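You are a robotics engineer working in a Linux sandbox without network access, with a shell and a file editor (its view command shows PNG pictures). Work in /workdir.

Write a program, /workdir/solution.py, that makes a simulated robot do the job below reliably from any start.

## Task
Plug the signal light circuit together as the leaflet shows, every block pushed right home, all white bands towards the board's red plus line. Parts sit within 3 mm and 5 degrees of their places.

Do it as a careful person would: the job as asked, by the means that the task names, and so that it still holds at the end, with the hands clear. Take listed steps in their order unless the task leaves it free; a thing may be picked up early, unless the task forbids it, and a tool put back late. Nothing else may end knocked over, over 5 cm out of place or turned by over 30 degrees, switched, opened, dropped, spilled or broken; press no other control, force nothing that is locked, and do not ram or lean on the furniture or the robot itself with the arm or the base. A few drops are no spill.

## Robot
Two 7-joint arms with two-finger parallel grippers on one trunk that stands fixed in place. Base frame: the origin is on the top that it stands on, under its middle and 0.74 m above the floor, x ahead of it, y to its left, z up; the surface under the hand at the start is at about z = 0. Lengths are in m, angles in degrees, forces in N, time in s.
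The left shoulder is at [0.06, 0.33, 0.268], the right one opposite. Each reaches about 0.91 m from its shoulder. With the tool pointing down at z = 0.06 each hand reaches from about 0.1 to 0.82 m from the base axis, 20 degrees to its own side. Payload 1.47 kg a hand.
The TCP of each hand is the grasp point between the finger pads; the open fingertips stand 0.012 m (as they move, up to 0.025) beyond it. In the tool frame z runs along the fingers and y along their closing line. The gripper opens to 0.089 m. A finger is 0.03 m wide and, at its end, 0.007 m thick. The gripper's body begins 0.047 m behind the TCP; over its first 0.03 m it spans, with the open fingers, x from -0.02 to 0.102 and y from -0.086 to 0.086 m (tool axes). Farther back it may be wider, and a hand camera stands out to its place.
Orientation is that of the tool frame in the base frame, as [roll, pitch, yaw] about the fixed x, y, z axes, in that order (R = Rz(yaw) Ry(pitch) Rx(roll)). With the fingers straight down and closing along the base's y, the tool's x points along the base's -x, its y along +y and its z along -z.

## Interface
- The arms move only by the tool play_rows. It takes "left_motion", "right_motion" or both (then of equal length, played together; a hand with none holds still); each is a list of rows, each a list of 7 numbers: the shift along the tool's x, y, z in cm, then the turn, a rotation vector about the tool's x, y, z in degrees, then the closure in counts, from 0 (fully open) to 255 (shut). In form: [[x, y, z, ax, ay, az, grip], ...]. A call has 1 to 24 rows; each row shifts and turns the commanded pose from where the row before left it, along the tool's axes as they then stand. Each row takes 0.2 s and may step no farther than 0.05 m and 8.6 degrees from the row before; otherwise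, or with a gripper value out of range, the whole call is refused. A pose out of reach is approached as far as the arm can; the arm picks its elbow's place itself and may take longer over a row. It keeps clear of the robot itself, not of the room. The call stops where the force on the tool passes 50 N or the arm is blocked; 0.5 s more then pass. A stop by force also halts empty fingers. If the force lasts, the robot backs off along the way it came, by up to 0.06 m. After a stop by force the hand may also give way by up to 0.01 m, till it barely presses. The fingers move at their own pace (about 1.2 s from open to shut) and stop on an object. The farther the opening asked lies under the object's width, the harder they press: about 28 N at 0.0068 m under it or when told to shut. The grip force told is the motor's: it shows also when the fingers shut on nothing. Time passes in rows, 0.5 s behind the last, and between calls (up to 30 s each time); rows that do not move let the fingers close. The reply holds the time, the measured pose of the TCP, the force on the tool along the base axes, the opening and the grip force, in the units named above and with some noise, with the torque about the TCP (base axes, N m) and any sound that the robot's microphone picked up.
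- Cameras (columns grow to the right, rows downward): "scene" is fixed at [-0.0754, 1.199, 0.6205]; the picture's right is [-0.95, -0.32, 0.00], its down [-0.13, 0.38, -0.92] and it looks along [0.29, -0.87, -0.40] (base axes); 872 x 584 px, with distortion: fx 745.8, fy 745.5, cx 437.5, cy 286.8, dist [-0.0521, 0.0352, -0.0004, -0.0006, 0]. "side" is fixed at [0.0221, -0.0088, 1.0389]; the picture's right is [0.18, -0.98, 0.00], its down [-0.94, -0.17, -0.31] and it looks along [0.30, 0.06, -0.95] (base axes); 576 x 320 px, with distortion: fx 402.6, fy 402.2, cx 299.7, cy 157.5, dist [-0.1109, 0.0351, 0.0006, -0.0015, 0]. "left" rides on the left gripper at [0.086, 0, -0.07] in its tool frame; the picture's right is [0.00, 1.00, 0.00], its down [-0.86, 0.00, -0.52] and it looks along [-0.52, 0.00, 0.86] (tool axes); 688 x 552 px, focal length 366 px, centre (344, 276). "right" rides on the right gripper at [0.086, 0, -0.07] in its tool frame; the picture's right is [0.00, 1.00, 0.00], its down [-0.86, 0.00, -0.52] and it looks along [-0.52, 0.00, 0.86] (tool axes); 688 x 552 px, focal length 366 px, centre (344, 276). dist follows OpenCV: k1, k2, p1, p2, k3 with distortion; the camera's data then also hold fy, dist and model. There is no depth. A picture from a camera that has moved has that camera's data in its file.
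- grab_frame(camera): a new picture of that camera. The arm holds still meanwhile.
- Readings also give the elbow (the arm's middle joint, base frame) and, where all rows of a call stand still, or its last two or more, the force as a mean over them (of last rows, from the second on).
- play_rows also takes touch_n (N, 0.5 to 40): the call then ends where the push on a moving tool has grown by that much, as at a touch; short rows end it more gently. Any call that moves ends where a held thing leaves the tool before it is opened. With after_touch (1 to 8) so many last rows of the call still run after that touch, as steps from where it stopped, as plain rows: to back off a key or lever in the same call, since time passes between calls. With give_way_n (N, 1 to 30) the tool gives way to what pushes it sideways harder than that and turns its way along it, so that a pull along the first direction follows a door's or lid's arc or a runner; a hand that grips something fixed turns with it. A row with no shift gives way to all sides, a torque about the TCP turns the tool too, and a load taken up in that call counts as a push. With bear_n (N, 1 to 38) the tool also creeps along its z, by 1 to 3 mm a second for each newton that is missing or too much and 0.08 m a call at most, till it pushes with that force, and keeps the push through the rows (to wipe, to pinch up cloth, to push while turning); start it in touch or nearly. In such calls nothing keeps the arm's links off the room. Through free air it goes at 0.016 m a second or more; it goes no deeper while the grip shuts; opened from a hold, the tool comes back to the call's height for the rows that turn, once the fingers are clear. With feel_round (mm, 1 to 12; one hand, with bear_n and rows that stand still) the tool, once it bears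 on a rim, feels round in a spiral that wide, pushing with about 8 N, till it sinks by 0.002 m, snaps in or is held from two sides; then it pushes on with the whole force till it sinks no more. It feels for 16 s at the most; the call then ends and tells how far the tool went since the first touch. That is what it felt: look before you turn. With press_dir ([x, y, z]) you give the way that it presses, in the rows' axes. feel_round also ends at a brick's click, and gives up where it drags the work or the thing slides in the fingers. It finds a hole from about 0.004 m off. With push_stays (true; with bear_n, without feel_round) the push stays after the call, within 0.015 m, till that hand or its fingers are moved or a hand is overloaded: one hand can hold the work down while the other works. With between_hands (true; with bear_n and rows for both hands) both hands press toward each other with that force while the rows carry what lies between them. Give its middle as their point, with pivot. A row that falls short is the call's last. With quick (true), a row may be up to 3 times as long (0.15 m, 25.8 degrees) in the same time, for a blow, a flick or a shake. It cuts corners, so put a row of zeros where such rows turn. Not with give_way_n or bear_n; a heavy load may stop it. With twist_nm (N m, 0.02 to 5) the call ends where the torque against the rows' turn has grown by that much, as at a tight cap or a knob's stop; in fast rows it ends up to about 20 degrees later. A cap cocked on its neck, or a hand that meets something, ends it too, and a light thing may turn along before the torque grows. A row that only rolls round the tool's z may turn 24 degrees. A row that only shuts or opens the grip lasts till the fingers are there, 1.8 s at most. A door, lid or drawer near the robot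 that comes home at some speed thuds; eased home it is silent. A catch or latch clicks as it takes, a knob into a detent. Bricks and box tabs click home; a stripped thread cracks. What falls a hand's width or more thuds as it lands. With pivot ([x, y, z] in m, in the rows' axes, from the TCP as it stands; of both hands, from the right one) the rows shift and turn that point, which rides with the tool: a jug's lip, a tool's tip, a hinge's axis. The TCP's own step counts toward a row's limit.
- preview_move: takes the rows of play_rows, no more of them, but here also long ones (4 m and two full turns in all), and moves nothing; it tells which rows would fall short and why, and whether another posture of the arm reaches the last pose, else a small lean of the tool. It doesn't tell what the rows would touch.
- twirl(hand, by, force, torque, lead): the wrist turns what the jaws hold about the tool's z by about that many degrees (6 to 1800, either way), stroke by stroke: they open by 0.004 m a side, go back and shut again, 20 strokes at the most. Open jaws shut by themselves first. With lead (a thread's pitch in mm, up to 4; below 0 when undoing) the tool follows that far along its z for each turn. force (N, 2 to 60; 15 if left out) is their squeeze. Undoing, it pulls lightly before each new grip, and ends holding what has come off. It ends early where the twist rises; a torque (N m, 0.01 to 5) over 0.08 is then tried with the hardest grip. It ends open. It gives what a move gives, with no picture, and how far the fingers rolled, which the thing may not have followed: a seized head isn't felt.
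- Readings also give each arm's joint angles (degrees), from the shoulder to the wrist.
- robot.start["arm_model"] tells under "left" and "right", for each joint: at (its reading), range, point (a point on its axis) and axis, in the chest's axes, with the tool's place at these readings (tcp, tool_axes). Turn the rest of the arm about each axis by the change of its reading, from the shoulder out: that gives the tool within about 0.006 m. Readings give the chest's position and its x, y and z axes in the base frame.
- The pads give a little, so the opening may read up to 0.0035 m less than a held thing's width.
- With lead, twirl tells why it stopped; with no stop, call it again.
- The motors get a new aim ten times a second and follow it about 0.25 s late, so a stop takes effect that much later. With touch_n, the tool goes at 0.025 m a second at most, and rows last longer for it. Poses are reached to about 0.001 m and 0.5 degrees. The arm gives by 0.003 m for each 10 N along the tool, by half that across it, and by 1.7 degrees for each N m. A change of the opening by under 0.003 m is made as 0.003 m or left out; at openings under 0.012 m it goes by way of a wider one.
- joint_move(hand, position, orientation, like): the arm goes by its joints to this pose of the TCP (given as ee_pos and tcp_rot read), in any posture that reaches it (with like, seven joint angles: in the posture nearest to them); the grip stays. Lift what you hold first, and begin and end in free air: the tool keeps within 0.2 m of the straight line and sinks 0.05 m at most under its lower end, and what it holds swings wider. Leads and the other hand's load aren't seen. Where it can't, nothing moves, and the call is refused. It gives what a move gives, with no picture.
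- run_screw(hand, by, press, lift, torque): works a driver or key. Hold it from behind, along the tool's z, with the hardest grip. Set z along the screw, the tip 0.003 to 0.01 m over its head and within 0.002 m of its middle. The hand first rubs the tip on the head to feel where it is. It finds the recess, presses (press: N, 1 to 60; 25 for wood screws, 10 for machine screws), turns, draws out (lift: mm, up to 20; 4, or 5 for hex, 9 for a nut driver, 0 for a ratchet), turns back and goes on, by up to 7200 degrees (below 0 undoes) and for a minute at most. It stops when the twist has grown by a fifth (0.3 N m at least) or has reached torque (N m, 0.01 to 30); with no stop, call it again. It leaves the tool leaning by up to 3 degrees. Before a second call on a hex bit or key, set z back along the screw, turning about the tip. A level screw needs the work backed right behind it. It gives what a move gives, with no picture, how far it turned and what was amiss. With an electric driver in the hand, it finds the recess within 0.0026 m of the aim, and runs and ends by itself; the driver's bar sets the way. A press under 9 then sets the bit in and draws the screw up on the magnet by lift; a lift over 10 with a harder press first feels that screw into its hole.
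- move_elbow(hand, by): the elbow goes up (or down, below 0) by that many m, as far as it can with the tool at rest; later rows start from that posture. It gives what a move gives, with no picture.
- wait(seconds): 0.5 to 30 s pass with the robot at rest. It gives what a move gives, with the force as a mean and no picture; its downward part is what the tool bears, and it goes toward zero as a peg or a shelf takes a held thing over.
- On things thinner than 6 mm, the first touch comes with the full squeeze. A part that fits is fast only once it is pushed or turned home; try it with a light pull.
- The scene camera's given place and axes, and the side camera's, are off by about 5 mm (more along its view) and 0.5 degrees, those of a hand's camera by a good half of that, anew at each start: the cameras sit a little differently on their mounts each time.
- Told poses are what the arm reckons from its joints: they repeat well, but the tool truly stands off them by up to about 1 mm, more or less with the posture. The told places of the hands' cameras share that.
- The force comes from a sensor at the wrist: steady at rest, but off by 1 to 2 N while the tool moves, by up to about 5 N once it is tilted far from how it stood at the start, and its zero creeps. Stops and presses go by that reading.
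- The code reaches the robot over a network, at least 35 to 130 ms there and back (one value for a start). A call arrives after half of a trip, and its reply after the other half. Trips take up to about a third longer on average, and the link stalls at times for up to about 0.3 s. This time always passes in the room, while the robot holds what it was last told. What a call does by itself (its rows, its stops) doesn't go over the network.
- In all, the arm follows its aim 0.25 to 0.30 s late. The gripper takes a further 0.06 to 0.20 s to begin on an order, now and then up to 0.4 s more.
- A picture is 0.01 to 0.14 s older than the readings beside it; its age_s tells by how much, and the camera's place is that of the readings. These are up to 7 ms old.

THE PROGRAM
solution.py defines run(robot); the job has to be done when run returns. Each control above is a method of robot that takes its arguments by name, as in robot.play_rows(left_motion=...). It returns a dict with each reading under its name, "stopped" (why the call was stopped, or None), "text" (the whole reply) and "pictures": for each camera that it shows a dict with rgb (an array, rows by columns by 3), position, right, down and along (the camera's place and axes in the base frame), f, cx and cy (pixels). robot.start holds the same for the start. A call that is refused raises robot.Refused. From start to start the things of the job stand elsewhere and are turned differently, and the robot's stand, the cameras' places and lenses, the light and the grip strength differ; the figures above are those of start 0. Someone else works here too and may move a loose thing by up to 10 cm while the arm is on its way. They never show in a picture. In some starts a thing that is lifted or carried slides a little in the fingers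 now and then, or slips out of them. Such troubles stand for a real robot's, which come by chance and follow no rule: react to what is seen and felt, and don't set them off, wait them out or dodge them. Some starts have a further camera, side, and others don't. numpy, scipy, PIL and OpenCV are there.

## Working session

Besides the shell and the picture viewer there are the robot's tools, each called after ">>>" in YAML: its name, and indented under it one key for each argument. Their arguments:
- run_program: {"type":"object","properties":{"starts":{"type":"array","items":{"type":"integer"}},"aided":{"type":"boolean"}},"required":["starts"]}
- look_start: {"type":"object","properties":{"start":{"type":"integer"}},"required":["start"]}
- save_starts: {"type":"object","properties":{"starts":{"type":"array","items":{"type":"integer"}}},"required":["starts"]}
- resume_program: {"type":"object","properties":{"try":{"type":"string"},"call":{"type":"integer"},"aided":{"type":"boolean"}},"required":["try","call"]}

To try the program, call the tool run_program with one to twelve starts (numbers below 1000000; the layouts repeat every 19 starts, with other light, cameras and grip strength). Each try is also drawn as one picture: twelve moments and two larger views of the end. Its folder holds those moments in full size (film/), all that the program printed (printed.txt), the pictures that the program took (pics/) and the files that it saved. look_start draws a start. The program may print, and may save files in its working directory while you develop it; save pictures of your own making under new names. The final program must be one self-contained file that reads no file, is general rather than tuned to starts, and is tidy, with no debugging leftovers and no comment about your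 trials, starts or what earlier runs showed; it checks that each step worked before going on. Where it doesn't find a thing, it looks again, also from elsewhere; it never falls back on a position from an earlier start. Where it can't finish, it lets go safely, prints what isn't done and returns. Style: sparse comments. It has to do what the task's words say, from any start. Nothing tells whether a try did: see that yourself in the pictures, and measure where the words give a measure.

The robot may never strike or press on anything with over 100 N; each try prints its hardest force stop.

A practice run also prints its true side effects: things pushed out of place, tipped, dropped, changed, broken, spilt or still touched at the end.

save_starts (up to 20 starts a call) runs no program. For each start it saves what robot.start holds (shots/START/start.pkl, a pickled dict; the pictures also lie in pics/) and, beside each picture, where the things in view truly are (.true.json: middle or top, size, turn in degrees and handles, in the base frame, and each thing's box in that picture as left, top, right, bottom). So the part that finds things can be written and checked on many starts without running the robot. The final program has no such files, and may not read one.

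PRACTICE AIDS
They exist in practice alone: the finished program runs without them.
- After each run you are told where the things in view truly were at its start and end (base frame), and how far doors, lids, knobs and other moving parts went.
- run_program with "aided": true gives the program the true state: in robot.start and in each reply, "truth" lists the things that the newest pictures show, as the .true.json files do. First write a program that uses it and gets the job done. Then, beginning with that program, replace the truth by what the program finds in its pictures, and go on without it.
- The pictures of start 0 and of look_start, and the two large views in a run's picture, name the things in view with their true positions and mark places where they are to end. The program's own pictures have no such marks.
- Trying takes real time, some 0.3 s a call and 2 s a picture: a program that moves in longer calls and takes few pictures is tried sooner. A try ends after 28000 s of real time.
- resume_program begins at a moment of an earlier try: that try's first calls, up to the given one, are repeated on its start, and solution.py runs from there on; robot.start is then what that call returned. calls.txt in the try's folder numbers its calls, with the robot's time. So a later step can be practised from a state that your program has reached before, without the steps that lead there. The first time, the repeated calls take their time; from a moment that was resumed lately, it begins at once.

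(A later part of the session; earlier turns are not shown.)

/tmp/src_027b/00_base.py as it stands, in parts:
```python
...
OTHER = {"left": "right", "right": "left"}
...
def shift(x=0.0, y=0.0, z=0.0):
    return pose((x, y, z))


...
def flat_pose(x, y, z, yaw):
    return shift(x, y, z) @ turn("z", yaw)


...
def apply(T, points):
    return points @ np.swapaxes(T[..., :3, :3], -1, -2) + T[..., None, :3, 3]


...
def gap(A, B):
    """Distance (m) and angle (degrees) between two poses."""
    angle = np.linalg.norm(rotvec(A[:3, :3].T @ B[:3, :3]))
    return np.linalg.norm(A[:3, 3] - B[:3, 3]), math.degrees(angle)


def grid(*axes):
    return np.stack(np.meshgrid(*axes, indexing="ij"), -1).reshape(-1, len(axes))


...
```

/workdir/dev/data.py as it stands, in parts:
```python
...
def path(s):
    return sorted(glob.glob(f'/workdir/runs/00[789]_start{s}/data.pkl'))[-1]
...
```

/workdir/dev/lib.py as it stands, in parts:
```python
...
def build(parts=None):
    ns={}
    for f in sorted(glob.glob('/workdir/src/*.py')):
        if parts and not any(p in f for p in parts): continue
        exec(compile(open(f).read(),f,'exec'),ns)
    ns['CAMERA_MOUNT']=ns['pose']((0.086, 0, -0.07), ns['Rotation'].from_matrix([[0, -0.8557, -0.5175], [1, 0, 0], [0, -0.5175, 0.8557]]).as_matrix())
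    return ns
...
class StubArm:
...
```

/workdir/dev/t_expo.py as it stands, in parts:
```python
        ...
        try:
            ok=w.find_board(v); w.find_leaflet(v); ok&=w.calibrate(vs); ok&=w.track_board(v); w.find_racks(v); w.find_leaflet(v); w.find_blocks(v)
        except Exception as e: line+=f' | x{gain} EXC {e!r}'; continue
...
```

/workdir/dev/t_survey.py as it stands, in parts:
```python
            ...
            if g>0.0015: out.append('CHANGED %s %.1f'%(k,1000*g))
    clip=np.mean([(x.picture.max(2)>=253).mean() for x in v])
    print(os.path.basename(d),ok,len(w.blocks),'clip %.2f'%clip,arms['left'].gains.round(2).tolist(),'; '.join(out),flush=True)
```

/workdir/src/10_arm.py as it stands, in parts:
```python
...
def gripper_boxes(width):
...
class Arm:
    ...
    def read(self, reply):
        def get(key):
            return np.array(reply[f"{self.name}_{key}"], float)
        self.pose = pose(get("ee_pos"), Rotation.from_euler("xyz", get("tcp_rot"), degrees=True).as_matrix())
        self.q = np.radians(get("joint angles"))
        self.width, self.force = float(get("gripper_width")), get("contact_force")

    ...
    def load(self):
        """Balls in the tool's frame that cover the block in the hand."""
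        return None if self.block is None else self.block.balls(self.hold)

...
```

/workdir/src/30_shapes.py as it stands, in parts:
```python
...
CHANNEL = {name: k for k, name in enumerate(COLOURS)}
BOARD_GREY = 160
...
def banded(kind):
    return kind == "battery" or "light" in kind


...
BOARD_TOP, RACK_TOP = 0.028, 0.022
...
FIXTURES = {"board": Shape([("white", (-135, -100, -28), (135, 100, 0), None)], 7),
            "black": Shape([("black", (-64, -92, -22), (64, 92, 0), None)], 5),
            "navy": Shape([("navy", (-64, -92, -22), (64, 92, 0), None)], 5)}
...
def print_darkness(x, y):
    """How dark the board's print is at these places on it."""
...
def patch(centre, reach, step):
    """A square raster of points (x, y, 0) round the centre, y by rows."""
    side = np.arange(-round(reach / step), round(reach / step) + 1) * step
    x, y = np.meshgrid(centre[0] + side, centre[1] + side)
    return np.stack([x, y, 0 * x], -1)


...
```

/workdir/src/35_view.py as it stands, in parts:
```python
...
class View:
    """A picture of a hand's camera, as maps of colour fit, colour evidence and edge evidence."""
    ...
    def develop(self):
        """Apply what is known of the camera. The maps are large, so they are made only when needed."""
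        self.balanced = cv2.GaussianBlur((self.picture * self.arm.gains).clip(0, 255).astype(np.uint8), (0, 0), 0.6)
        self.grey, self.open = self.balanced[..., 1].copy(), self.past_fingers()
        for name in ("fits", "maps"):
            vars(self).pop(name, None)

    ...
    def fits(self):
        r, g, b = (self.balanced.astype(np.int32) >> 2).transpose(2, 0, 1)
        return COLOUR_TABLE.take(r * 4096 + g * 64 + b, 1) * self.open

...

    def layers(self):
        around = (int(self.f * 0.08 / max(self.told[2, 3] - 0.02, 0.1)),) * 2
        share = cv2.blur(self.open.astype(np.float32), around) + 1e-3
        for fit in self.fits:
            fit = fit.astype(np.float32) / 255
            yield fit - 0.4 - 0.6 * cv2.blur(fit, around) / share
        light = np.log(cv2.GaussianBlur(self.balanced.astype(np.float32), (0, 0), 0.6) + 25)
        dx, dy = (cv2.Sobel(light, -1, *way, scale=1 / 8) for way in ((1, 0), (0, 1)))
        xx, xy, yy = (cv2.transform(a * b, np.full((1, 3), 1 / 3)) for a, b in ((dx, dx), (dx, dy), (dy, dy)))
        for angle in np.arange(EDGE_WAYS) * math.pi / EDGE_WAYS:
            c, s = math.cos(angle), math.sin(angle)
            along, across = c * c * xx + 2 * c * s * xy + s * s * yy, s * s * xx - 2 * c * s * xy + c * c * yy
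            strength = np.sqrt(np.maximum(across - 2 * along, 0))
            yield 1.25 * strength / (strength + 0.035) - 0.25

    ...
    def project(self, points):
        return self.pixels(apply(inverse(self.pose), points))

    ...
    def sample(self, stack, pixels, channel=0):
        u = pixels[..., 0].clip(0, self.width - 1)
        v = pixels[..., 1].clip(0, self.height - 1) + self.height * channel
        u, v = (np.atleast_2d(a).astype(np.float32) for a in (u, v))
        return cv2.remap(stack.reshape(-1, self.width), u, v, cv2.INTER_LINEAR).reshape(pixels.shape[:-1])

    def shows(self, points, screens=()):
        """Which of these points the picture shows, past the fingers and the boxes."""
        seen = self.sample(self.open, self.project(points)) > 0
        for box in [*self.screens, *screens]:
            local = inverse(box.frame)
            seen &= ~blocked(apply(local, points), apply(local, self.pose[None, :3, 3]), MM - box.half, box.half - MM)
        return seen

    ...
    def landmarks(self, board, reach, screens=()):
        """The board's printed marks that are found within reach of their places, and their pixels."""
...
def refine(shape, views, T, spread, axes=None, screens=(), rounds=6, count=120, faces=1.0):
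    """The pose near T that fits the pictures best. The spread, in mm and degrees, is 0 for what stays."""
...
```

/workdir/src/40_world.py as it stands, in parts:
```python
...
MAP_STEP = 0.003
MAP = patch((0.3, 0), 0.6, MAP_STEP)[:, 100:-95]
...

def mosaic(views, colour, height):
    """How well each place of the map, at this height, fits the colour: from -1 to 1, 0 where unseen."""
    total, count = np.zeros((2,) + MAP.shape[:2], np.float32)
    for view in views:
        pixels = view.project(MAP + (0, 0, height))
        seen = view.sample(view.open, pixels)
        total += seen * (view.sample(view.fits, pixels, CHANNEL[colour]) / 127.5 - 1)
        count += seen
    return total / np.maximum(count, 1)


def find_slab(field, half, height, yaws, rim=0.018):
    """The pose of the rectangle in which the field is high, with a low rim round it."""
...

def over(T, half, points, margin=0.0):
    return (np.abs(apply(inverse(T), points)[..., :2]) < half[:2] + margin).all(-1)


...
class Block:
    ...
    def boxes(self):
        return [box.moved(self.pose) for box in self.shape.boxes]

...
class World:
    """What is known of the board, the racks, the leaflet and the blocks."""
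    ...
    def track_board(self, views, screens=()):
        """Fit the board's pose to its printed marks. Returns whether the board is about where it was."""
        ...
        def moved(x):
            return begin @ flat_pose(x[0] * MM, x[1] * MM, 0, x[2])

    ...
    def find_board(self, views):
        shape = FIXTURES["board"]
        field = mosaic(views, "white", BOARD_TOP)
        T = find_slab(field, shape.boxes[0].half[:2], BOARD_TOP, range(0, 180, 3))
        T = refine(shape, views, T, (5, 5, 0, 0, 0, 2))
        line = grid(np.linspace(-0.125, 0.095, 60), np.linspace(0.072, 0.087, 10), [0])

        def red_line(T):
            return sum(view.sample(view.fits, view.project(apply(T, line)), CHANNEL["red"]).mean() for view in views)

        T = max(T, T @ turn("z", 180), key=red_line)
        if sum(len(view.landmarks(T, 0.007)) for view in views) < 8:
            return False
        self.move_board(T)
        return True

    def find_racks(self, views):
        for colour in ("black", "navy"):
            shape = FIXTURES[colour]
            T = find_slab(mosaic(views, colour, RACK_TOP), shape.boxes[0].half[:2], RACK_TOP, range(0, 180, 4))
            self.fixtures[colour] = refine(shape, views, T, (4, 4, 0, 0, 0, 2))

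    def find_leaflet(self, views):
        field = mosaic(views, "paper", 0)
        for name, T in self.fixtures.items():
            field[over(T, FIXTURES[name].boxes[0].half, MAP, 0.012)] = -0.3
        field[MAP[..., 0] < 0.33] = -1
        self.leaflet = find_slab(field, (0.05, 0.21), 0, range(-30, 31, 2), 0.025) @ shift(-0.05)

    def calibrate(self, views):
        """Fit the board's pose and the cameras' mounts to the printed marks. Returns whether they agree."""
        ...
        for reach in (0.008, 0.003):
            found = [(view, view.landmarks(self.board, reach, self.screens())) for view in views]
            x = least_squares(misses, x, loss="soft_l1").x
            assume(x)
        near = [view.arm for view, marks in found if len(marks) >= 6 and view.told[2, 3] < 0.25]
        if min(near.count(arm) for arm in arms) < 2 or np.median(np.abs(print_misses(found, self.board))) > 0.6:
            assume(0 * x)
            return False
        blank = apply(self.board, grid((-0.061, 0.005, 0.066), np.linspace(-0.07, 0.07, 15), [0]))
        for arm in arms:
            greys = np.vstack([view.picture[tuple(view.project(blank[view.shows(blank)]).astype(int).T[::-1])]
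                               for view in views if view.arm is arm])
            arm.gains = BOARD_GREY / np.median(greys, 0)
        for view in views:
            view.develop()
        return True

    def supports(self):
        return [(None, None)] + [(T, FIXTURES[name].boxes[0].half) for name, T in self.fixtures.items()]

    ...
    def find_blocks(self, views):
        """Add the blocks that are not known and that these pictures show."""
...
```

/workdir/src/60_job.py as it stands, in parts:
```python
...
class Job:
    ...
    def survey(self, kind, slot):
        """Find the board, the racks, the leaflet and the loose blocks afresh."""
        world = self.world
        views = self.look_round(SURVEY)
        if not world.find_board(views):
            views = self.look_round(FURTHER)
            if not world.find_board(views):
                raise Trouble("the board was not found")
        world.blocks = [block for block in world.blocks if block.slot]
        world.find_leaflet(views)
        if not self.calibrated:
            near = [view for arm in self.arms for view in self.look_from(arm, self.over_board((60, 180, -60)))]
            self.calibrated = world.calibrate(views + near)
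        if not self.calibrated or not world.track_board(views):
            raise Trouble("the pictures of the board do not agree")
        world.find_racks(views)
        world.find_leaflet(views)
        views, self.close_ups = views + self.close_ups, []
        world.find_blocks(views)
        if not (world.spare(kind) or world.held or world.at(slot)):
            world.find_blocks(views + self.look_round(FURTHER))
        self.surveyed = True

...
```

View /tmp/m.png

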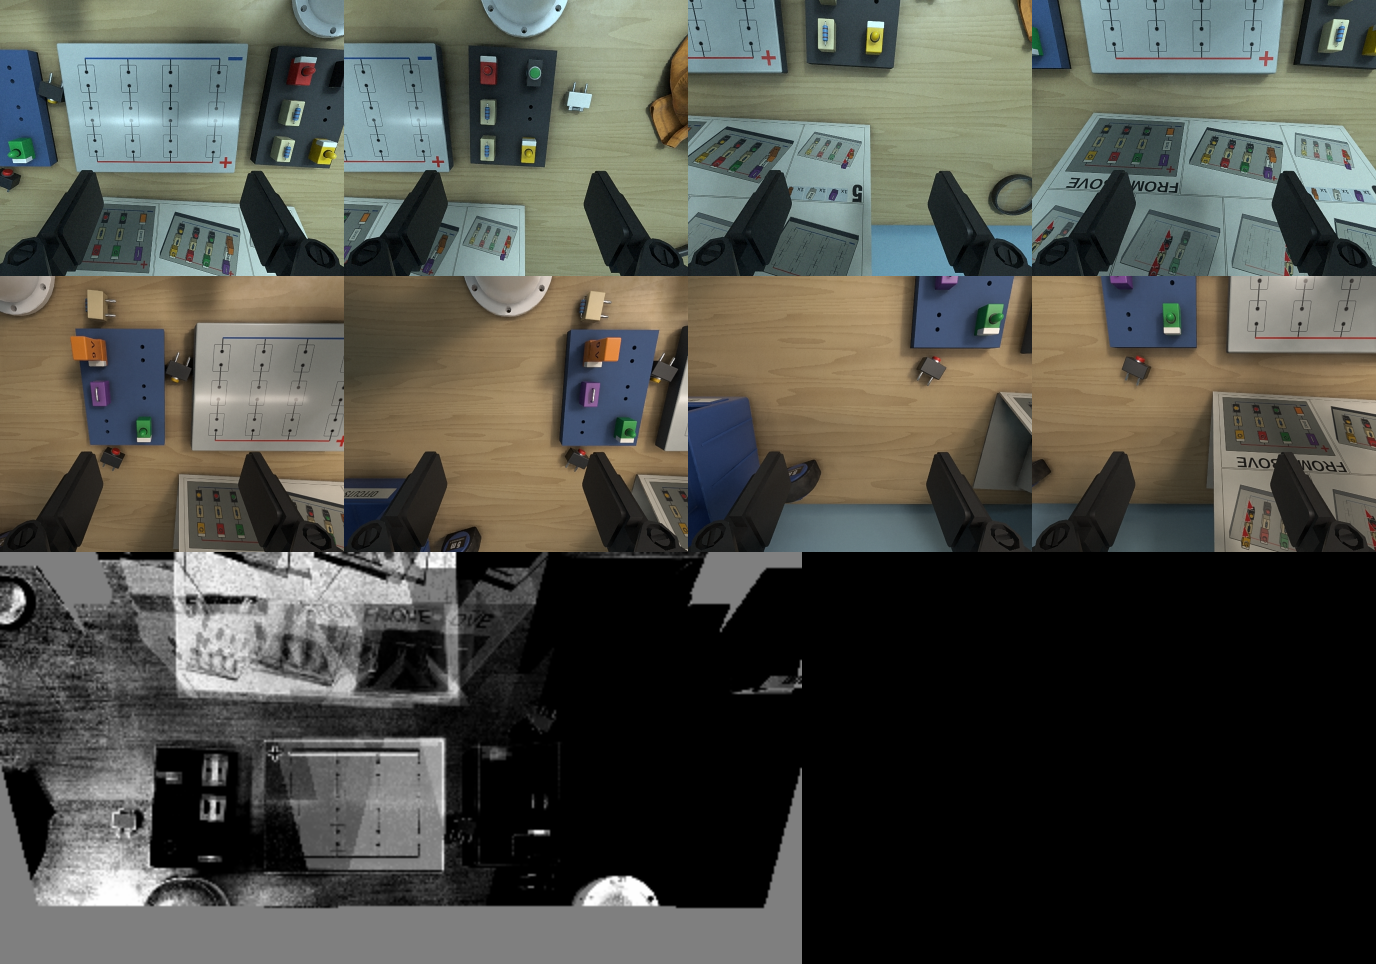

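```bash
cd /workdir; cp -r src /tmp/src_036; python3 - <<'E'
p='src/35_view.py'; s=open(p).read()
s=s.replace('''    def layers(self):
''','''    def colour(self, name):
        """How well each pixel fits the colour, from -1 to 1."""
        return self.fits[CHANNEL[name]].astype(np.float32) / 127.5 - 1

    def ink(self):
        """How much of a thin dark mark there is round each pixel, whatever the colour of the light."""
        ground = cv2.morphologyEx(self.grey, cv2.MORPH_CLOSE, np.ones((9, 9)))
        return cv2.GaussianBlur(np.minimum((ground - self.grey) / (ground + np.float32(20)), 0.4), (0, 0), 2)

    def layers(self):
''')
open(p,'w').write(s)
p='src/40_world.py'; s=open(p).read()
old=s[s.index("def mosaic("):s.index("def over(")]
new='''def mosaic(views, height, colour=None):
    """The mean fit to the colour, or else the ink, at each place of the map at this height; 0 where unseen."""
    total, count = np.zeros((2,) + MAP.shape[:2], np.float32)
    for view in views:
        pixels = view.project(MAP + (0, 0, height))
        seen = view.sample(view.open, pixels)
        total += seen * view.sample(view.colour(colour) if colour else view.ink(), pixels)
        count += seen
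    return total / np.maximum(count, 1)


def slab_pattern(half, rim=0.018):
    """A high rectangle with a low rim round it."""
    out = (np.abs(patch((0, 0), math.hypot(*half) + rim, MAP_STEP)[..., :2]) - half).max(-1)
    return (2.0 * (out < 0) - (out < rim)).astype(np.float32)


def print_pattern():
    x, y, _ = patch((0, 0), 0.162, MAP_STEP / 3).transpose(2, 0, 1)
    ink, inside = cv2.GaussianBlur(print_darkness(x, y), (0, 0), 2.5), (np.abs(x) < 0.131) & (np.abs(y) < 0.096)
    return ((ink - ink[inside].mean()) * inside)[::3, ::3]


def find_pattern(field, pattern, height, yaws):
    """The pose at which the pattern agrees best with the field."""
    best, middle = (-np.inf, None), (len(pattern) // 2,) * 2
    for yaw in yaws:
        turned = cv2.warpAffine(pattern, cv2.getRotationMatrix2D(middle, -yaw, 1), pattern.shape)
        _, score, _, (u, v) = cv2.minMaxLoc(cv2.filter2D(field, -1, turned, borderType=cv2.BORDER_CONSTANT))
        best = max(best, (score, flat_pose(*MAP[v, u, :2], height, yaw)), key=lambda b: b[0])
    return best[1]


'''
s=s.replace(old,new)
s=s.replace('''        shape = FIXTURES["board"]
        field = mosaic(views, "white", BOARD_TOP)
        T = find_slab(field, shape.boxes[0].half[:2], BOARD_TOP, range(0, 180, 3))
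        T = refine(shape, views, T, (5, 5, 0, 0, 0, 2))
''','''        T = find_pattern(mosaic(views, BOARD_TOP), print_pattern(), BOARD_TOP, range(0, 360, 2))
''')
s=s.replace('''            T = find_slab(mosaic(views, colour, RACK_TOP), shape.boxes[0].half[:2], RACK_TOP, range(0, 180, 4))
''','''            pattern = slab_pattern(shape.boxes[0].half[:2])
            T = find_pattern(mosaic(views, RACK_TOP, colour), pattern, RACK_TOP, range(0, 180, 4))
''')
s=s.replace('''field = mosaic(views, "paper", 0)''','''field = mosaic(views, 0, "paper")''')
s=s.replace('''find_slab(field, (0.05, 0.21), 0, range(-30, 31, 2), 0.025) @ shift(-0.05)''','''find_pattern(field, slab_pattern((0.05, 0.21), 0.025), 0, range(-30, 31, 2)) @ shift(-0.05)''')
old=s[s.index("        blank = apply(self.board"):s.index("    def supports(")]
new='''        self.balance(views)
        return True

    def balance(self, views):
        """Set each camera's gains so that the bare board reads grey."""
        blank = apply(self.board, grid((-0.061, 0.005, 0.066), np.linspace(-0.07, 0.07, 15), [0]))
        for arm in {view.arm for view in views}:
            greys = np.vstack([view.picture[tuple(view.project(blank[view.shows(blank)]).astype(int).T[::-1])]
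                               for view in views if view.arm is arm])
            if len(greys):
                arm.gains = BOARD_GREY / np.median(greys, 0)
        for view in views:
            view.develop()

'''
s=s.replace(old,new)
open(p,'w').write(s)
p='src/60_job.py'; s=open(p).read()
s=s.replace('''        world.find_leaflet(views)
        if not self.calibrated:
            near =''','''        if not self.calibrated:
            world.balance(views)
            world.find_leaflet(views)
            near =''')
open(p,'w').write(s)
E
sed -n '/def survey/,/def check_grip/p' src/60_job.py; grep -n 'FIXTURES\["board"\]\|"board": Shape' src/*.py
cat > dev/t_board.py <<'E'
"""margins of the board finder in all logged surveys"""
import sys,os,time; sys.path.insert(0,'/workdir/dev')
from lib import *
np.set_printoptions(linewidth=200,precision=1,suppress=True)
ns=build(); globals().update(ns)
D=[d for d in sorted(glob.glob('/workdir/runs/0*_start*')) if os.path.basename(d)>='018' and os.path.exists(d+'/views.pkl')]
P=print_pattern()
def stream(d):
    with open(d+'/views.pkl','rb') as f:
        while True:
            try: yield pickle.load(f)
            except (EOFError,pickle.UnpicklingError): return
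for d in D[int(sys.argv[1])::2]:
    groups=[];cur=[]
    for k,r in enumerate(stream(d)):
        if k>200 or '151' in d and k>30: break
        if r['tag']=='look_from' and (r['arms'][r['hand']]['pose']@r['arms'][r['hand']]['mount'])[2,3]>0.29 and len(cur)<8: cur.append(r)
        elif len(cur)>=6 and (r['tag']!='look_from' or '151' in d): groups.append((cur,r['fixtures'].get('board'))); cur=[]
        elif len(cur)<6: cur=[]
    for R,truth in groups:
        arms={h:StubArm(h) for h in ('left','right')}; vs=[]
        for r in R:
            a=arms[r['hand']]; a.__dict__.update(r['arms'][r['hand']]); o=r['arms'][OTHER[r['hand']]]
            vs.append(View(dict(rgb=cv2.imdecode(r['png'],1),f=r['f'],cx=r['centre'][0]+0.5,cy=r['centre'][1]+0.5),a,[b.moved(o['pose']) for b in gripper_boxes(o['width'])]))
        t=time.time(); w=World(); ok=w.find_board(vs); t=time.time()-t
        if not ok: print(os.path.basename(d),'NOT FOUND'); continue
        T=w.board; F=mosaic(vs,BOARD_TOP); yaw0=math.degrees(math.atan2(T[1,0],T[0,0])); best=rival=flip=0
        far=np.linalg.norm(MAP[...,:2]-T[:2,3],axis=-1)>0.015
        for yaw in range(0,360,2):
            S=cv2.filter2D(F,-1,cv2.warpAffine(P,cv2.getRotationMatrix2D((54,54),-yaw,1),P.shape),borderType=0)
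            e=abs((yaw-yaw0+180)%360-180)
            rival=max(rival,S[far].max() if e<8 or e>172 else S.max())
            if e<8: best=max(best,S[~far].max())
            if e>172: flip=max(flip,S[~far].max())
        g=gap(T,truth) if truth is not None else (0,0)
        print(os.path.basename(d),R[0]['i'],'plugged',sum(b[2] is not None for b in R[0]['blocks']),'off %.1f %.1f'%(g[0]*1000,g[1]),'best %.1f rival %.2f flip %.2f'%(best,rival/best,flip/best),'marks',sum(len(v.landmarks(T,0.007)) for v in vs),'t%.1f'%t,flush=True)
E
export OMP_NUM_THREADS=1; (python3 dev/t_board.py 0 > /tmp/b0.txt 2>&1 & python3 dev/t_board.py 1 > /tmp/b1.txt 2>&1; wait); sort /tmp/b0.txt /tmp/b1.txt
```

```text
    def survey(self, kind, slot):
        """Find the board, the racks, the leaflet and the loose blocks afresh."""
        world = self.world
        views = self.look_round(SURVEY)
        if not world.find_board(views):
            views = self.look_round(FURTHER)
            if not world.find_board(views):
                raise Trouble("the board was not found")
        world.blocks = [block for block in world.blocks if block.slot]
        if not self.calibrated:
            world.balance(views)
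            world.find_leaflet(views)
            near = [view for arm in self.arms for view in self.look_from(arm, self.over_board((60, 180, -60)))]
            self.calibrated = world.calibrate(views + near)
        if not self.calibrated or not world.track_board(views):
            raise Trouble("the pictures of the board do not agree")
        world.find_racks(views)
        world.find_leaflet(views)
        views, self.close_ups = views + self.close_ups, []
        world.find_blocks(views)
        if not (world.spare(kind) or world.held or world.at(slot)):
            world.find_blocks(views + self.look_round(FURTHER))
        self.surveyed = True

    def check_grip(self, arm):
src/30_shapes.py:123:FIXTURES = {"board": Shape([("white", (-135, -100, -28), (135, 100, 0), None)], 7),
018_start3 0 plugged 0 off 3.7 0.0 best 17.3 rival 0.64 flip 0.62 marks 153 t1.2
018_start4 0 plugged 0 off 4.6 0.0 best 16.9 rival 0.64 flip 0.62 marks 145 t1.1
018_start4 19 plugged 0 off 1.4 0.0 best 19.1 rival 0.62 flip 0.64 marks 142 t1.1
018_start4 38 plugged 2 off 1.3 0.0 best 18.5 rival 0.67 flip 0.67 marks 130 t1.1
018_start4 74 plugged 5 off 1.4 0.0 best 16.5 rival 0.68 flip 0.75 marks 105 t1.1
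018_start7 0 plugged 0 off 2.6 0.0 best 14.3 rival 0.65 flip 0.66 marks 124 t1.1
018_start7 60 plugged 11 off 1.2 0.1 best 11.1 rival 0.74 flip 0.69 marks 20 t1.1
018_start8 0 plugged 0 off 4.4 0.7 best 14.6 rival 0.67 flip 0.64 marks 105 t1.1
018_start8 48 plugged 7 off 1.5 0.7 best 13.2 rival 0.73 flip 0.74 marks 44 t1.1
019_start1 0 plugged 0 off 2.0 0.7 best 16.5 rival 0.71 flip 0.66 marks 105 t1.1
019_start10 0 plugged 0 off 1.9 0.0 best 16.7 rival 0.60 flip 0.61 marks 131 t1.0
019_start11 0 plugged 0 off 4.6 0.0 best 15.0 rival 0.67 flip 0.63 marks 134 t1.1
019_start2 0 plugged 0 off 0.8 1.2 best 16.5 rival 0.64 flip 0.64 marks 134 t1.1
019_start2 42 plugged 7 off 1.0 0.9 best 13.7 rival 0.72 flip 0.77 marks 78 t1.1
019_start2 52 plugged 7 off 0.8 0.9 best 13.8 rival 0.70 flip 0.77 marks 79 t1.1
019_start2 62 plugged 7 off 0.8 0.9 best 13.9 rival 0.70 flip 0.78 marks 78 t1.1
019_start5 0 plugged 0 off 2.1 0.1 best 17.3 rival 0.58 flip 0.60 marks 126 t1.1
019_start6 0 plugged 0 off 2.2 0.1 best 17.6 rival 0.63 flip 0.62 marks 141 t1.1
019_start9 0 plugged 0 off 1.9 0.1 best 16.6 rival 0.66 flip 0.63 marks 134 t1.0
020_start12 0 plugged 0 off 2.1 0.1 best 17.4 rival 0.64 flip 0.63 marks 132 t1.1
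020_start13 0 plugged 0 off 1.1 0.0 best 17.1 rival 0.60 flip 0.60 marks 148 t1.1
020_start14 0 plugged 0 off 3.3 0.0 best 13.1 rival 0.74 flip 0.74 marks 102 t1.1
020_start15 0 plugged 0 off 1.6 0.1 best 13.0 rival 0.62 flip 0.57 marks 107 t1.1
020_start16 0 plugged 0 off 1.2 1.1 best 15.3 rival 0.65 flip 0.65 marks 116 t1.1
020_start16 24 plugged 3 off 1.3 1.1 best 16.5 rival 0.71 flip 0.68 marks 102 t1.0
020_start16 49 plugged 7 off 1.6 1.1 best 14.1 rival 0.69 flip 0.73 marks 60 t1.1
020_start17 0 plugged 0 off 4.3 0.1 best 16.0 rival 0.61 flip 0.60 marks 134 t1.1
020_start18 0 plugged 0 off 1.5 0.0 best 18.2 rival 0.67 flip 0.65 marks 104 t1.1
021_start100 0 plugged 0 off 2.9 0.1 best 14.9 rival 0.65 flip 0.58 marks 132 t1.1
021_start100 30 plugged 3 off 0.6 0.1 best 15.9 rival 0.65 flip 0.65 marks 96 t1.1
021_start101 0 plugged 0 off 2.1 0.0 best 16.8 rival 0.64 flip 0.62 marks 139 t1.1
021_start102 0 plugged 0 off 4.2 0.0 best 16.4 rival 0.65 flip 0.61 marks 129 t1.1
021_start103 0 plugged 0 off 2.6 0.6 best 15.2 rival 0.69 flip 0.63 marks 107 t1.1
021_start103 68 plugged 11 off 1.7 0.7 best 11.8 rival 0.77 flip 0.71 marks 18 t1.1
021_start103 79 plugged 11 off 1.8 0.6 best 11.8 rival 0.77 flip 0.71 marks 18 t1.1
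021_start103 88 plugged 11 off 1.8 0.7 best 11.6 rival 0.76 flip 0.72 marks 18 t1.1
021_start103 97 plugged 11 off 1.8 0.7 best 11.7 rival 0.76 flip 0.71 marks 18 t1.1
021_start104 0 plugged 0 off 2.2 0.0 best 15.8 rival 0.62 flip 0.58 marks 133 t1.1
021_start105 0 plugged 0 off 1.7 0.0 best 16.2 rival 0.61 flip 0.61 marks 135 t1.2
021_start106 0 plugged 0 off 2.4 0.0 best 19.3 rival 0.61 flip 0.63 marks 134 t1.1
021_start106 27 plugged 4 off 1.5 0.0 best 15.9 rival 0.65 flip 0.69 marks 92 t1.0
021_start107 0 plugged 0 off 2.5 0.1 best 17.2 rival 0.63 flip 0.64 marks 132 t1.2
021_start107 60 plugged 11 off 2.0 0.0 best 10.7 rival 0.70 flip 0.69 marks 24 t1.2
021_start108 0 plugged 0 off 4.4 0.0 best 12.8 rival 0.62 flip 0.61 marks 149 t1.1
021_start108 48 plugged 8 off 1.3 0.0 best 13.7 rival 0.75 flip 0.73 marks 62 t1.1
021_start108 60 plugged 8 off 1.4 0.0 best 14.1 rival 0.72 flip 0.73 marks 72 t1.1
021_start109 0 plugged 0 off 2.3 0.0 best 14.9 rival 0.64 flip 0.63 marks 130 t1.1
023_start119 0 plugged 0 off 1.0 0.1 best 16.6 rival 0.62 flip 0.60 marks 130 t1.1
027_start120 0 plugged 0 off 1.7 0.1 best 18.4 rival 0.61 flip 0.61 marks 140 t1.2
027_start121 0 plugged 0 off 0.1 0.0 best 17.5 rival 0.62 flip 0.60 marks 128 t1.1
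027_start121 24 plugged 3 off 0.1 0.0 best 18.5 rival 0.68 flip 0.69 marks 108 t1.1
027_start123 0 plugged 0 off 1.0 0.1 best 18.1 rival 0.64 flip 0.62 marks 133 t1.1
027_start123 15 plugged 0 off 1.1 0.1 best 19.9 rival 0.63 flip 0.62 marks 136 t1.1
027_start125 0 plugged 0 off 2.6 0.1 best 17.5 rival 0.61 flip 0.61 marks 127 t1.1
027_start126 0 plugged 0 off 2.4 0.1 best 11.8 rival 0.67 flip 0.67 marks 118 t1.1
027_start127 0 plugged 0 off 1.2 0.0 best 15.1 rival 0.69 flip 0.73 marks 147 t1.1
027_start127 40 plugged 7 off 1.2 0.1 best 15.4 rival 0.71 flip 0.75 marks 85 t1.1
027_start127 61 plugged 7 off 1.1 0.0 best 15.3 rival 0.71 flip 0.75 marks 85 t1.1
027_start127 70 plugged 7 off 1.2 0.1 best 15.2 rival 0.70 flip 0.75 marks 85 t1.1
027_start128 0 plugged 0 off 2.3 0.1 best 17.1 rival 0.66 flip 0.65 marks 127 t1.2
027_start129 0 plugged 0 off 2.1 0.1 best 16.5 rival 0.64 flip 0.59 marks 122 t1.0
027_start130 0 plugged 0 off 0.9 1.1 best 16.3 rival 0.63 flip 0.61 marks 125 t0.7
027_start131 0 plugged 0 off 5.1 0.0 best 17.7 rival 0.64 flip 0.61 marks 130 t1.1
027_start131 46 plugged 7 off 1.5 0.0 best 13.7 rival 0.65 flip 0.74 marks 59 t0.7
028_start132 0 plugged 0 off 2.0 0.1 best 17.2 rival 0.66 flip 0.65 marks 101 t0.7
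028_start133 0 plugged 0 off 5.2 0.2 best 16.6 rival 0.66 flip 0.61 marks 135 t0.7
028_start134 0 plugged 0 off 2.1 0.6 best 17.7 rival 0.66 flip 0.63 marks 105 t0.7
028_start134 58 plugged 8 off 1.6 0.3 best 14.0 rival 0.75 flip 0.76 marks 42 t0.7
028_start135 0 plugged 0 off 1.8 1.1 best 17.0 rival 0.64 flip 0.61 marks 133 t0.7
028_start136 0 plugged 0 off 2.8 0.0 best 17.9 rival 0.61 flip 0.61 marks 156 t0.7
028_start137 0 plugged 0 off 4.4 0.0 best 18.7 rival 0.63 flip 0.63 marks 147 t0.7
028_start137 15 plugged 0 off 1.5 0.0 best 19.2 rival 0.62 flip 0.62 marks 147 t0.7
028_start138 0 plugged 0 off 1.2 0.0 best 15.7 rival 0.61 flip 0.59 marks 128 t0.7
028_start138 50 plugged 7 off 1.2 0.0 best 14.9 rival 0.66 flip 0.71 marks 53 t0.8
028_start141 0 plugged 0 off 2.1 0.5 best 16.4 rival 0.69 flip 0.64 marks 106 t0.7
028_start143 0 plugged 0 off 2.2 0.0 best 14.9 rival 0.61 flip 0.62 marks 132 t1.2
028_start143 56 plugged 11 off 1.5 0.2 best 10.5 rival 0.71 flip 0.72 marks 21 t1.1
028_start143 65 plugged 11 off 1.3 0.2 best 10.7 rival 0.70 flip 0.71 marks 21 t1.2
028_start146 0 plugged 0 off 1.4 0.0 best 15.5 rival 0.59 flip 0.58 marks 145 t0.8
036_start150 0 plugged 0 off 1.9 0.0 best 17.8 rival 0.62 flip 0.62 marks 135 t1.2
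036_start151 0 plugged 0 off 0.0 0.0 best 16.0 rival 0.63 flip 0.59 marks 103 t1.2
036_start151 20 plugged 0 off 0.0 0.0 best 16.0 rival 0.63 flip 0.58 marks 104 t1.1
036_start152 0 plugged 0 off 3.7 0.2 best 16.4 rival 0.59 flip 0.59 marks 143 t1.3
036_start153 0 plugged 0 off 1.0 0.7 best 13.6 rival 0.75 flip 0.69 marks 105 t1.2
036_start154 0 plugged 0 off 1.1 1.1 best 15.5 rival 0.64 flip 0.65 marks 131 t1.3
036_start154 28 plugged 4 off 1.1 1.1 best 15.2 rival 0.71 flip 0.77 marks 100 t1.2
036_start155 0 plugged 0 off 2.2 0.0 best 18.4 rival 0.62 flip 0.60 marks 153 t1.3
036_start156 0 plugged 0 off 4.9 0.1 best 16.5 rival 0.60 flip 0.58 marks 144 t1.1
036_start157 0 plugged 0 off 2.9 0.2 best 16.9 rival 0.63 flip 0.60 marks 132 t1.3
036_start157 50 plugged 7 off 1.1 0.2 best 14.5 rival 0.65 flip 0.70 marks 53 t1.3
036_start158 0 plugged 0 off 2.7 0.0 best 17.3 rival 0.63 flip 0.63 marks 137 t1.2
036_start159 0 plugged 0 off 3.9 0.0 best 16.7 rival 0.62 flip 0.65 marks 128 t1.2
```

```bash
cd /workdir; export OMP_NUM_THREADS=1; cat /tmp/b0.txt /tmp/b1.txt | wc -l; sed -i 's/ok=w.find_board(v); w.find_leaflet(v)/ok=w.find_board(v); w.balance(v); w.find_leaflet(v)/' dev/t_survey.py
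python3 - <<'E'
p='/workdir/dev/t_survey.py'; s=open(p).read()
s=s.replace("    clip=np.mean","""        for k,T in R[14]['fixtures'].items():
            g=gap(T,w.fixtures[k])
            if g[0]>0.001 or 0.7<g[1]<179.3: out.append('FIX %s %.1f %.1f'%(k,1000*g[0],g[1]))
        g=gap(R[14]['leaflet'],w.leaflet) if R[14]['leaflet'] is not None else (0,0)
        if g[0]>0.007 or g[1]>2.5: out.append('LEAF %.1f %.1f'%(1000*g[0],g[1]))
    clip=np.mean""").replace("arms['left'].gains.round(2).tolist(),","arms['left'].gains.round(2).tolist(),arms['right'].gains.round(2).tolist(),")
s=s.replace("for d in D[int","for d in [d for d in D if '151' not in d][int")
open(p,'w').write(s)
E
(timeout 570 python3 dev/t_survey.py 0 > /tmp/s0.txt 2>&1 & timeout 570 python3 dev/t_survey.py 1 > /tmp/s1.txt 2>&1; wait); sort /tmp/s0.txt /tmp/s1.txt | cut -c1-220; cat dev/t_expo.py
```

```text
92
018_start3 True 12 clip 0.00 [0.94, 0.95, 0.99] [0.9, 0.91, 0.96] yellow button(up) e0.62 b0.56 m0.88 s3.0
018_start4 True 12 clip 0.02 [0.83, 0.84, 0.86] [1.02, 1.04, 1.1] yellow button(up) e0.61 b0.52 m0.87 s3.4
018_start7 True 12 clip 0.00 [0.9, 0.92, 1.01] [1.04, 1.05, 1.1] red button(up) e0.57 b0.59 m0.94 s4.0; yellow button(up) e0.56 b0.44 m0.76 s4.0
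018_start8 True 12 clip 0.00 [1.05, 1.01, 1.05] [1.13, 1.03, 1.01] red button(up) e0.52 b0.53 m0.94 s4.0
019_start1 True 12 clip 0.00 [1.05, 1.04, 1.09] [1.05, 1.0, 1.02] red button(up) e0.56 b0.54 m0.93 s3.0; yellow button(up) e0.59 b0.45 m0.84 s4.0
019_start10 True 12 clip 0.00 [0.98, 1.0, 1.06] [0.99, 0.99, 1.04] yellow button(up) e0.51 b0.60 m0.87 s4.0; red button(up) e0.59 b0.44 m0.95 s3.6
019_start11 True 12 clip 0.00 [1.21, 1.19, 1.19] [1.02, 1.03, 1.07] red button(up) e0.61 b0.47 m0.96 s3.5
019_start2 True 12 clip 0.00 [0.92, 0.95, 1.01] [1.26, 1.25, 1.27] red button(up) e0.57 b0.51 m0.94 s3.5; yellow button(up) e0.62 b0.39 m0.79 s4.0
019_start5 True 12 clip 0.00 [1.03, 1.02, 1.05] [1.08, 1.06, 1.1] yellow button(up) e0.52 b0.52 m0.88 s3.9; red button(up) e0.56 b0.45 m0.93 s3.4
019_start6 True 12 clip 0.00 [0.91, 0.9, 0.95] [0.86, 0.86, 0.9] 
019_start9 True 12 clip 0.00 [1.2, 1.19, 1.26] [0.89, 0.91, 1.0] battery(up) e0.55 b0.53 m0.77 s3.3; resistor(up) e0.65 b0.56 m0.53 s3.6
020_start12 True 12 clip 0.00 [1.03, 1.04, 1.11] [1.02, 1.01, 1.06] red button(up) e0.56 b0.44 m0.95 s3.5
020_start13 True 12 clip 0.00 [1.07, 1.07, 1.11] [0.88, 0.9, 0.96] yellow button(up) e0.60 b0.57 m0.84 s3.6; red button(up) e0.57 b0.51 m0.93 s3.0
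020_start14 True 12 clip 0.00 [1.05, 1.05, 1.11] [1.2, 1.19, 1.26] yellow button(up) e0.55 b0.58 m0.90 s4.0; resistor(up) e0.67 b0.57 m0.58 s4.0
020_start15 True 12 clip 0.00 [1.09, 1.08, 1.12] [1.23, 1.14, 1.17] resistor(up) e0.68 b0.57 m0.56 s4.0; yellow button(up) e0.57 b0.48 m0.86 s4.0; red button(up) e0.62 b0.47 m0.95 s3.5
020_start16 True 12 clip 0.00 [0.97, 0.94, 0.96] [1.01, 0.97, 0.96] red button(up) e0.57 b0.53 m0.93 s3.0; yellow button(up) e0.60 b0.47 m0.87 s3.4
020_start17 True 12 clip 0.00 [1.03, 1.02, 1.07] [1.0, 1.02, 1.08] yellow button(up) e0.52 b0.54 m0.86 s4.0; red button(up) e0.57 b0.50 m0.94 s3.5
020_start18 True 12 clip 0.00 [1.04, 1.05, 1.13] [1.01, 1.04, 1.11] 
021_start100 True 12 clip 0.00 [0.93, 0.95, 1.0] [0.85, 0.85, 0.91] yellow button(up) e0.57 b0.57 m0.91 s4.0; red button(up) e0.61 b0.51 m0.95 s3.3
021_start101 True 12 clip 0.00 [0.92, 0.93, 0.96] [0.87, 0.87, 0.92] 
021_start102 True 12 clip 0.00 [0.91, 0.88, 0.93] [0.86, 0.8, 0.81] yellow button(up) e0.60 b0.57 m0.86 s4.0
021_start103 True 12 clip 0.00 [0.91, 0.91, 0.95] [0.92, 0.92, 0.96] 
021_start104 True 12 clip 0.00 [1.07, 1.05, 1.08] [1.01, 1.0, 1.05] battery(up) e0.54 b0.60 m0.80 s3.2
021_start105 True 12 clip 0.00 [1.05, 1.07, 1.14] [0.98, 1.01, 1.09] red button(up) e0.58 b0.49 m0.95 s3.6
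021_start106 True 12 clip 0.00 [0.98, 0.98, 1.01] [1.1, 1.07, 1.13] yellow button(up) e0.56 b0.58 m0.89 s4.0; red button(up) e0.60 b0.43 m0.96 s3.4
021_start107 True 12 clip 0.00 [1.11, 1.14, 1.22] [0.95, 0.94, 0.97] red button(up) e0.57 b0.50 m0.95 s3.6
021_start108 True 12 clip 0.00 [0.95, 0.95, 0.97] [1.04, 0.92, 0.93] yellow button(up) e0.59 b0.56 m0.86 s3.6; red button(up) e0.56 b0.47 m0.92 s3.0
021_start109 True 12 clip 0.00 [1.22, 1.19, 1.2] [1.23, 1.19, 1.24] resistor(up) e0.67 b0.56 m0.60 s4.0; yellow button(up) e0.57 b0.48 m0.88 s3.9
023_start119 True 12 clip 0.02 [0.82, 0.84, 0.88] [1.01, 1.03, 1.1] red button(up) e0.59 b0.51 m0.94 s3.4; yellow button(up) e0.54 b0.53 m0.86 s4.0
027_start120 True 12 clip 0.00 [1.15, 1.08, 1.1] [0.93, 0.92, 0.97] 
027_start121 True 12 clip 0.00 [0.94, 0.93, 0.96] [0.9, 0.88, 0.89] yellow button(up) e0.60 b0.58 m0.86 s4.0
027_start122 True 12 clip 0.00 [0.93, 0.93, 0.99] [1.01, 1.01, 1.07] 
027_start123 True 12 clip 0.00 [1.13, 1.11, 1.16] [0.99, 1.02, 1.07] resistor(up) e0.62 b0.59 m0.55 s3.6
027_start124 False 12 clip 0.00 [1.0, 1.0, 1.07] [1.08, 1.05, 1.08] yellow button(up) e0.34 b0.49 m0.86 s3.8; red button(up) e0.38 b0.42 m0.90 s3.5
027_start125 True 12 clip 0.00 [1.09, 1.09, 1.13] [1.08, 1.11, 1.16] red button(up) e0.55 b0.45 m0.94 s3.5
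027_start126 True 12 clip 0.00 [1.03, 0.99, 1.05] [1.07, 1.07, 1.1] yellow button(up) e0.56 b0.56 m0.87 s4.0; red button(up) e0.54 b0.44 m0.95 s3.6
027_start127 True 12 clip 0.07 [0.73, 0.73, 0.78] [1.01, 1.04, 1.12] red button(up) e0.55 b0.53 m0.91 s3.0
027_start128 True 12 clip 0.00 [1.29, 1.23, 1.24] [1.1, 1.1, 1.14] resistor(up) e0.69 b0.59 m0.59 s4.0; yellow button(up) e0.55 b0.52 m0.90 s3.9
027_start129 True 12 clip 0.00 [1.02, 1.03, 1.11] [1.06, 1.09, 1.16] battery(up) e0.54 b0.59 m0.80 s3.4; red button(up) e0.59 b0.57 m0.94 s3.5; yellow button(up) e0.53 b0.54 m0.85 s4.0
027_start130 True 12 clip 0.00 [0.92, 0.91, 0.95] [1.1, 1.08, 1.13] red button(up) e0.53 b0.51 m0.91 s3.0; yellow button(up) e0.58 b0.49 m0.86 s3.3
027_start131 True 12 clip 0.00 [1.03, 1.03, 1.07] [1.13, 1.1, 1.13] red button(up) e0.60 b0.51 m0.96 s3.8
028_start132 True 12 clip 0.00 [1.03, 1.06, 1.13] [1.08, 1.08, 1.14] battery(up) e0.63 b0.59 m0.89 s2.0
028_start133 True 12 clip 0.00 [0.96, 0.94, 0.96] [0.94, 0.93, 0.97] battery(up) e0.55 b0.57 m0.75 s3.6
028_start134 True 12 clip 0.00 [0.8, 0.8, 0.85] [1.01, 1.01, 1.07] yellow button(up) e0.58 b0.53 m0.81 s4.0
028_start135 True 12 clip 0.00 [1.03, 1.05, 1.12] [1.1, 1.1, 1.19] red button(up) e0.51 b0.51 m0.91 s3.4; yellow button(up) e0.55 b0.43 m0.75 s4.0
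028_start136 True 12 clip 0.00 [0.98, 0.96, 1.0] [0.97, 0.93, 0.97] yellow button(up) e0.55 b0.53 m0.84 s3.3; red button(up) e0.47 b0.58 m0.91 s3.4
028_start137 True 12 clip 0.00 [1.01, 1.03, 1.08] [1.12, 1.1, 1.13] yellow button(up) e0.62 b0.50 m0.87 s3.6
028_start138 True 12 clip 0.00 [0.99, 0.98, 1.05] [1.08, 0.95, 0.92] yellow button(up) e0.59 b0.49 m0.89 s4.0; red button(up) e0.61 b0.43 m0.93 s3.2
028_start141 True 12 clip 0.00 [0.9, 0.92, 0.98] [0.86, 0.87, 0.94] 
028_start143 True 12 clip 0.00 [1.14, 1.13, 1.19] [1.0, 0.98, 1.02] yellow button(up) e0.58 b0.54 m0.92 s4.0; red button(up) e0.63 b0.47 m0.97 s3.5
028_start146 True 12 clip 0.00 [1.01, 1.01, 1.06] [1.05, 1.04, 1.09] yellow button(up) e0.59 b0.58 m0.87 s3.6; red button(up) e0.55 b0.55 m0.93 s3.0
036_start150 True 12 clip 0.00 [0.98, 0.99, 1.05] [1.05, 1.05, 1.1] red button(up) e0.56 b0.53 m0.94 s3.7
036_start152 True 12 clip 0.00 [1.16, 1.17, 1.24] [0.99, 0.97, 1.02] battery(up) e0.57 b0.59 m0.79 s3.4; yellow button(up) e0.55 b0.59 m0.87 s4.0
036_start153 True 12 clip 0.00 [1.13, 1.1, 1.12] [0.95, 0.95, 1.0] red button(up) e0.57 b0.59 m0.95 s3.0; yellow button(up) e0.62 b0.50 m0.84 s3.9
036_start154 True 12 clip 0.00 [1.03, 1.02, 1.07] [1.08, 1.06, 1.1] red button(up) e0.55 b0.51 m0.92 s3.3; yellow button(up) e0.58 b0.39 m0.77 s4.0
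036_start155 True 12 clip 0.00 [0.95, 0.95, 0.99] [0.91, 0.92, 0.98] yellow button(up) e0.61 b0.56 m0.90 s3.2
036_start156 True 12 clip 0.00 [1.2, 1.23, 1.31] [1.01, 1.0, 1.04] yellow button(up) e0.61 b0.49 m0.88 s3.3
036_start157 True 12 clip 0.00 [1.05, 1.06, 1.12] [0.99, 1.0, 1.04] red button(up) e0.61 b0.43 m0.96 s3.6
036_start158 True 12 clip 0.00 [0.9, 0.87, 0.9] [0.8, 0.8, 0.81] 
036_start159 True 12 clip 0.00 [1.0, 0.99, 1.03] [0.94, 0.94, 0.99] red button(up) e0.52 b0.59 m0.94 s4.0; yellow button(up) e0.51 b0.52 m0.78 s4.0
"""first survey under other exposure"""
import sys,os,time; sys.path.insert(0,'/workdir/dev')
from lib import *
ns=build(); globals().update(ns)
RUNS=['027_start127','018_start4','023_start119','027_start126','021_start102','027_start128','027_start125','027_start123']
for run in RUNS[int(sys.argv[1])::2]:
    R=[]
    with open(f'/workdir/runs/{run}/views.pkl','rb') as f:
        for k in range(15): R.append(pickle.load(f))
    line=run+' med %d'%np.median([np.median(cv2.imdecode(r['png'],1)[...,0]) for r in R[:8]])
    for gain in map(float,sys.argv[2:]):
        arms={h:StubArm(h) for h in ('left','right')}; vs=[]
        for r in R[:14]:
            a=arms[r['hand']]; a.__dict__.update(r['arms'][r['hand']]); o=r['arms'][OTHER[r['hand']]]
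            vs.append(View(dict(rgb=(cv2.imdecode(r['png'],1)*gain).clip(0,255).astype(np.uint8),f=r['f'],cx=r['centre'][0]+0.5,cy=r['centre'][1]+0.5),a,[b.moved(o['pose']) for b in gripper_boxes(o['width'])]))
        w=World(); v=vs[:8]
        try:
            ok=w.find_board(v); w.find_leaflet(v); ok&=w.calibrate(vs); ok&=w.track_board(v); w.find_racks(v); w.find_leaflet(v); w.find_blocks(v)
        except Exception as e: line+=f' | x{gain} EXC {e!r}'; continue
        bad=[k for k,T,_ in R[14]['blocks'] if not any(b.kind==k and gap(T,b.pose)[0]<0.003 for b in w.blocks)]
        fx=[n for n,T in R[14]['fixtures'].items() if gap(T,w.fixtures[n])[0]>0.003]+['leaflet']*int(gap(R[14]['leaflet'],w.leaflet)[0]>0.015)
        line+=f' | x{gain} {ok} n{len(w.blocks)} {bad+fx}'
    print(line,flush=True)
```

```bash
cd /workdir; export OMP_NUM_THREADS=1; grep -c . runs/027_start124/log.txt; tail -2 runs/027_start124/log.txt | cut -c1-120; cat > dev/t_cast.py <<'E'
"""first survey under other cameras"""
import sys,os,time; sys.path.insert(0,'/workdir/dev')
from lib import *
ns=build(); globals().update(ns)
rng=np.random.default_rng(0)
def sat(k): return lambda im: im.mean(2,keepdims=True)+k*(im-im.mean(2,keepdims=True))
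FX=dict(cyan=lambda im:im*(0.72,1,1.1),warm=lambda im:im*(1.2,1,0.72),green=lambda im:im*(0.82,1.05,0.82),pink=lambda im:im*(1.1,0.85,1.1),
        blur1=lambda im:cv2.GaussianBlur(im,(0,0),1.0),blur16=lambda im:cv2.GaussianBlur(im,(0,0),1.6),noise6=lambda im:im+rng.normal(0,6,im.shape),noise11=lambda im:im+rng.normal(0,11,im.shape),
        gam75=lambda im:255*(im/255)**0.75,gam135=lambda im:255*(im/255)**1.35,sat7=sat(0.7),sat135=sat(1.35),dark=lambda im:im*0.55,bright=lambda im:im*1.4)
RUNS=sys.argv[1].split(',')
for run in RUNS:
    R=[]
    with open(glob.glob(f'/workdir/runs/{run}/views.pkl')[0],'rb') as f:
        for k in range(15): R.append(pickle.load(f))
    line=run
    for name in sys.argv[2:] or FX:
        arms={h:StubArm(h) for h in ('left','right')}; vs=[]
        for r in R[:14]:
            a=arms[r['hand']]; a.__dict__.update(r['arms'][r['hand']]); o=r['arms'][OTHER[r['hand']]]
            vs.append(View(dict(rgb=FX[name](cv2.imdecode(r['png'],1).astype(float)).clip(0,255).astype(np.uint8),f=r['f'],cx=r['centre'][0]+0.5,cy=r['centre'][1]+0.5),a,[b.moved(o['pose']) for b in gripper_boxes(o['width'])]))
        w=World(); v=vs[:8]
        try:
            ok=w.find_board(v); w.balance(v); w.find_leaflet(v); ok&=w.calibrate(vs); ok&=w.track_board(v); w.find_racks(v); w.find_leaflet(v); w.find_blocks(v)
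        except Exception as e: line+=f' | {name} EXC {e!r}'; continue
        bad=[k for k,T,_ in R[14]['blocks'] if not any(b.kind==k and gap(T,b.pose)[0]<0.003 and (gap(T,b.pose)[1]<12 or not banded(k)) for b in w.blocks)]
        fx=[n for n,T in R[14]['fixtures'].items() if gap(T,w.fixtures[n])[0]>0.003]+['leaflet']*int(gap(R[14]['leaflet'],w.leaflet)[0]>0.015)+['FLIP']*int(gap(R[14]['fixtures']['board'],w.board)[1]>3)
        line+=f' | {name} '+('ok' if ok and not bad+fx else f'{ok} n{len(w.blocks)} {bad+fx}')
    print(line,flush=True)
E
(timeout 570 python3 dev/t_cast.py 036_start150,036_start153,036_start156 > /tmp/c0.txt 2>&1 & timeout 570 python3 dev/t_cast.py 036_start152,036_start157,036_start159 > /tmp/c1.txt 2>&1; wait); cat /tmp/c0.txt /tmp/c1.txt
```

```text
21
  39   52.6   joint left [0.352 0.452 0.225] [-14 -19  -6 135  -5  77 162] off 1.0 0.0889 
  40   60.5   joint right [0.347 0.09  0.145] [ 88  15 -35 115  11  53 168] off 4.0 0.0889 
036_start150 | cyan ok | warm ok | green ok | pink ok | blur1 ok | blur16 ok | noise6 ok | noise11 ok | gam75 ok | gam135 ok | sat7 True n12 ['leaflet'] | sat135 ok | dark ok | bright True n10 ['resistor', 'fuse', 'resistor']
036_start153 | cyan ok | warm ok | green ok | pink ok | blur1 ok | blur16 ok | noise6 ok | noise11 ok | gam75 True n11 ['resistor'] | gam135 ok | sat7 ok | sat135 ok | dark ok | bright True n11 ['resistor']
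036_start156 | cyan ok | warm ok | green ok | pink ok | blur1 ok | blur16 ok | noise6 ok | noise11 ok | gam75 ok | gam135 ok | sat7 ok | sat135 ok | dark ok | bright True n12 ['battery']
036_start152 | cyan ok | warm ok | green ok | pink ok | blur1 ok | blur16 ok | noise6 ok | noise11 ok | gam75 ok | gam135 ok | sat7 True n10 ['battery', 'link', 'leaflet'] | sat135 ok | dark ok | bright ok
036_start157 | cyan ok | warm True n11 ['resistor'] | green ok | pink ok | blur1 ok | blur16 ok | noise6 ok | noise11 ok | gam75 ok | gam135 True n12 ['battery'] | sat7 ok | sat135 ok | dark ok | bright True n11 ['resistor']
036_start159 | cyan ok | warm ok | green ok | pink ok | blur1 ok | blur16 ok | noise6 ok | noise11 ok | gam75 ok | gam135 ok | sat7 True n12 ['leaflet'] | sat135 ok | dark ok | bright ok
```

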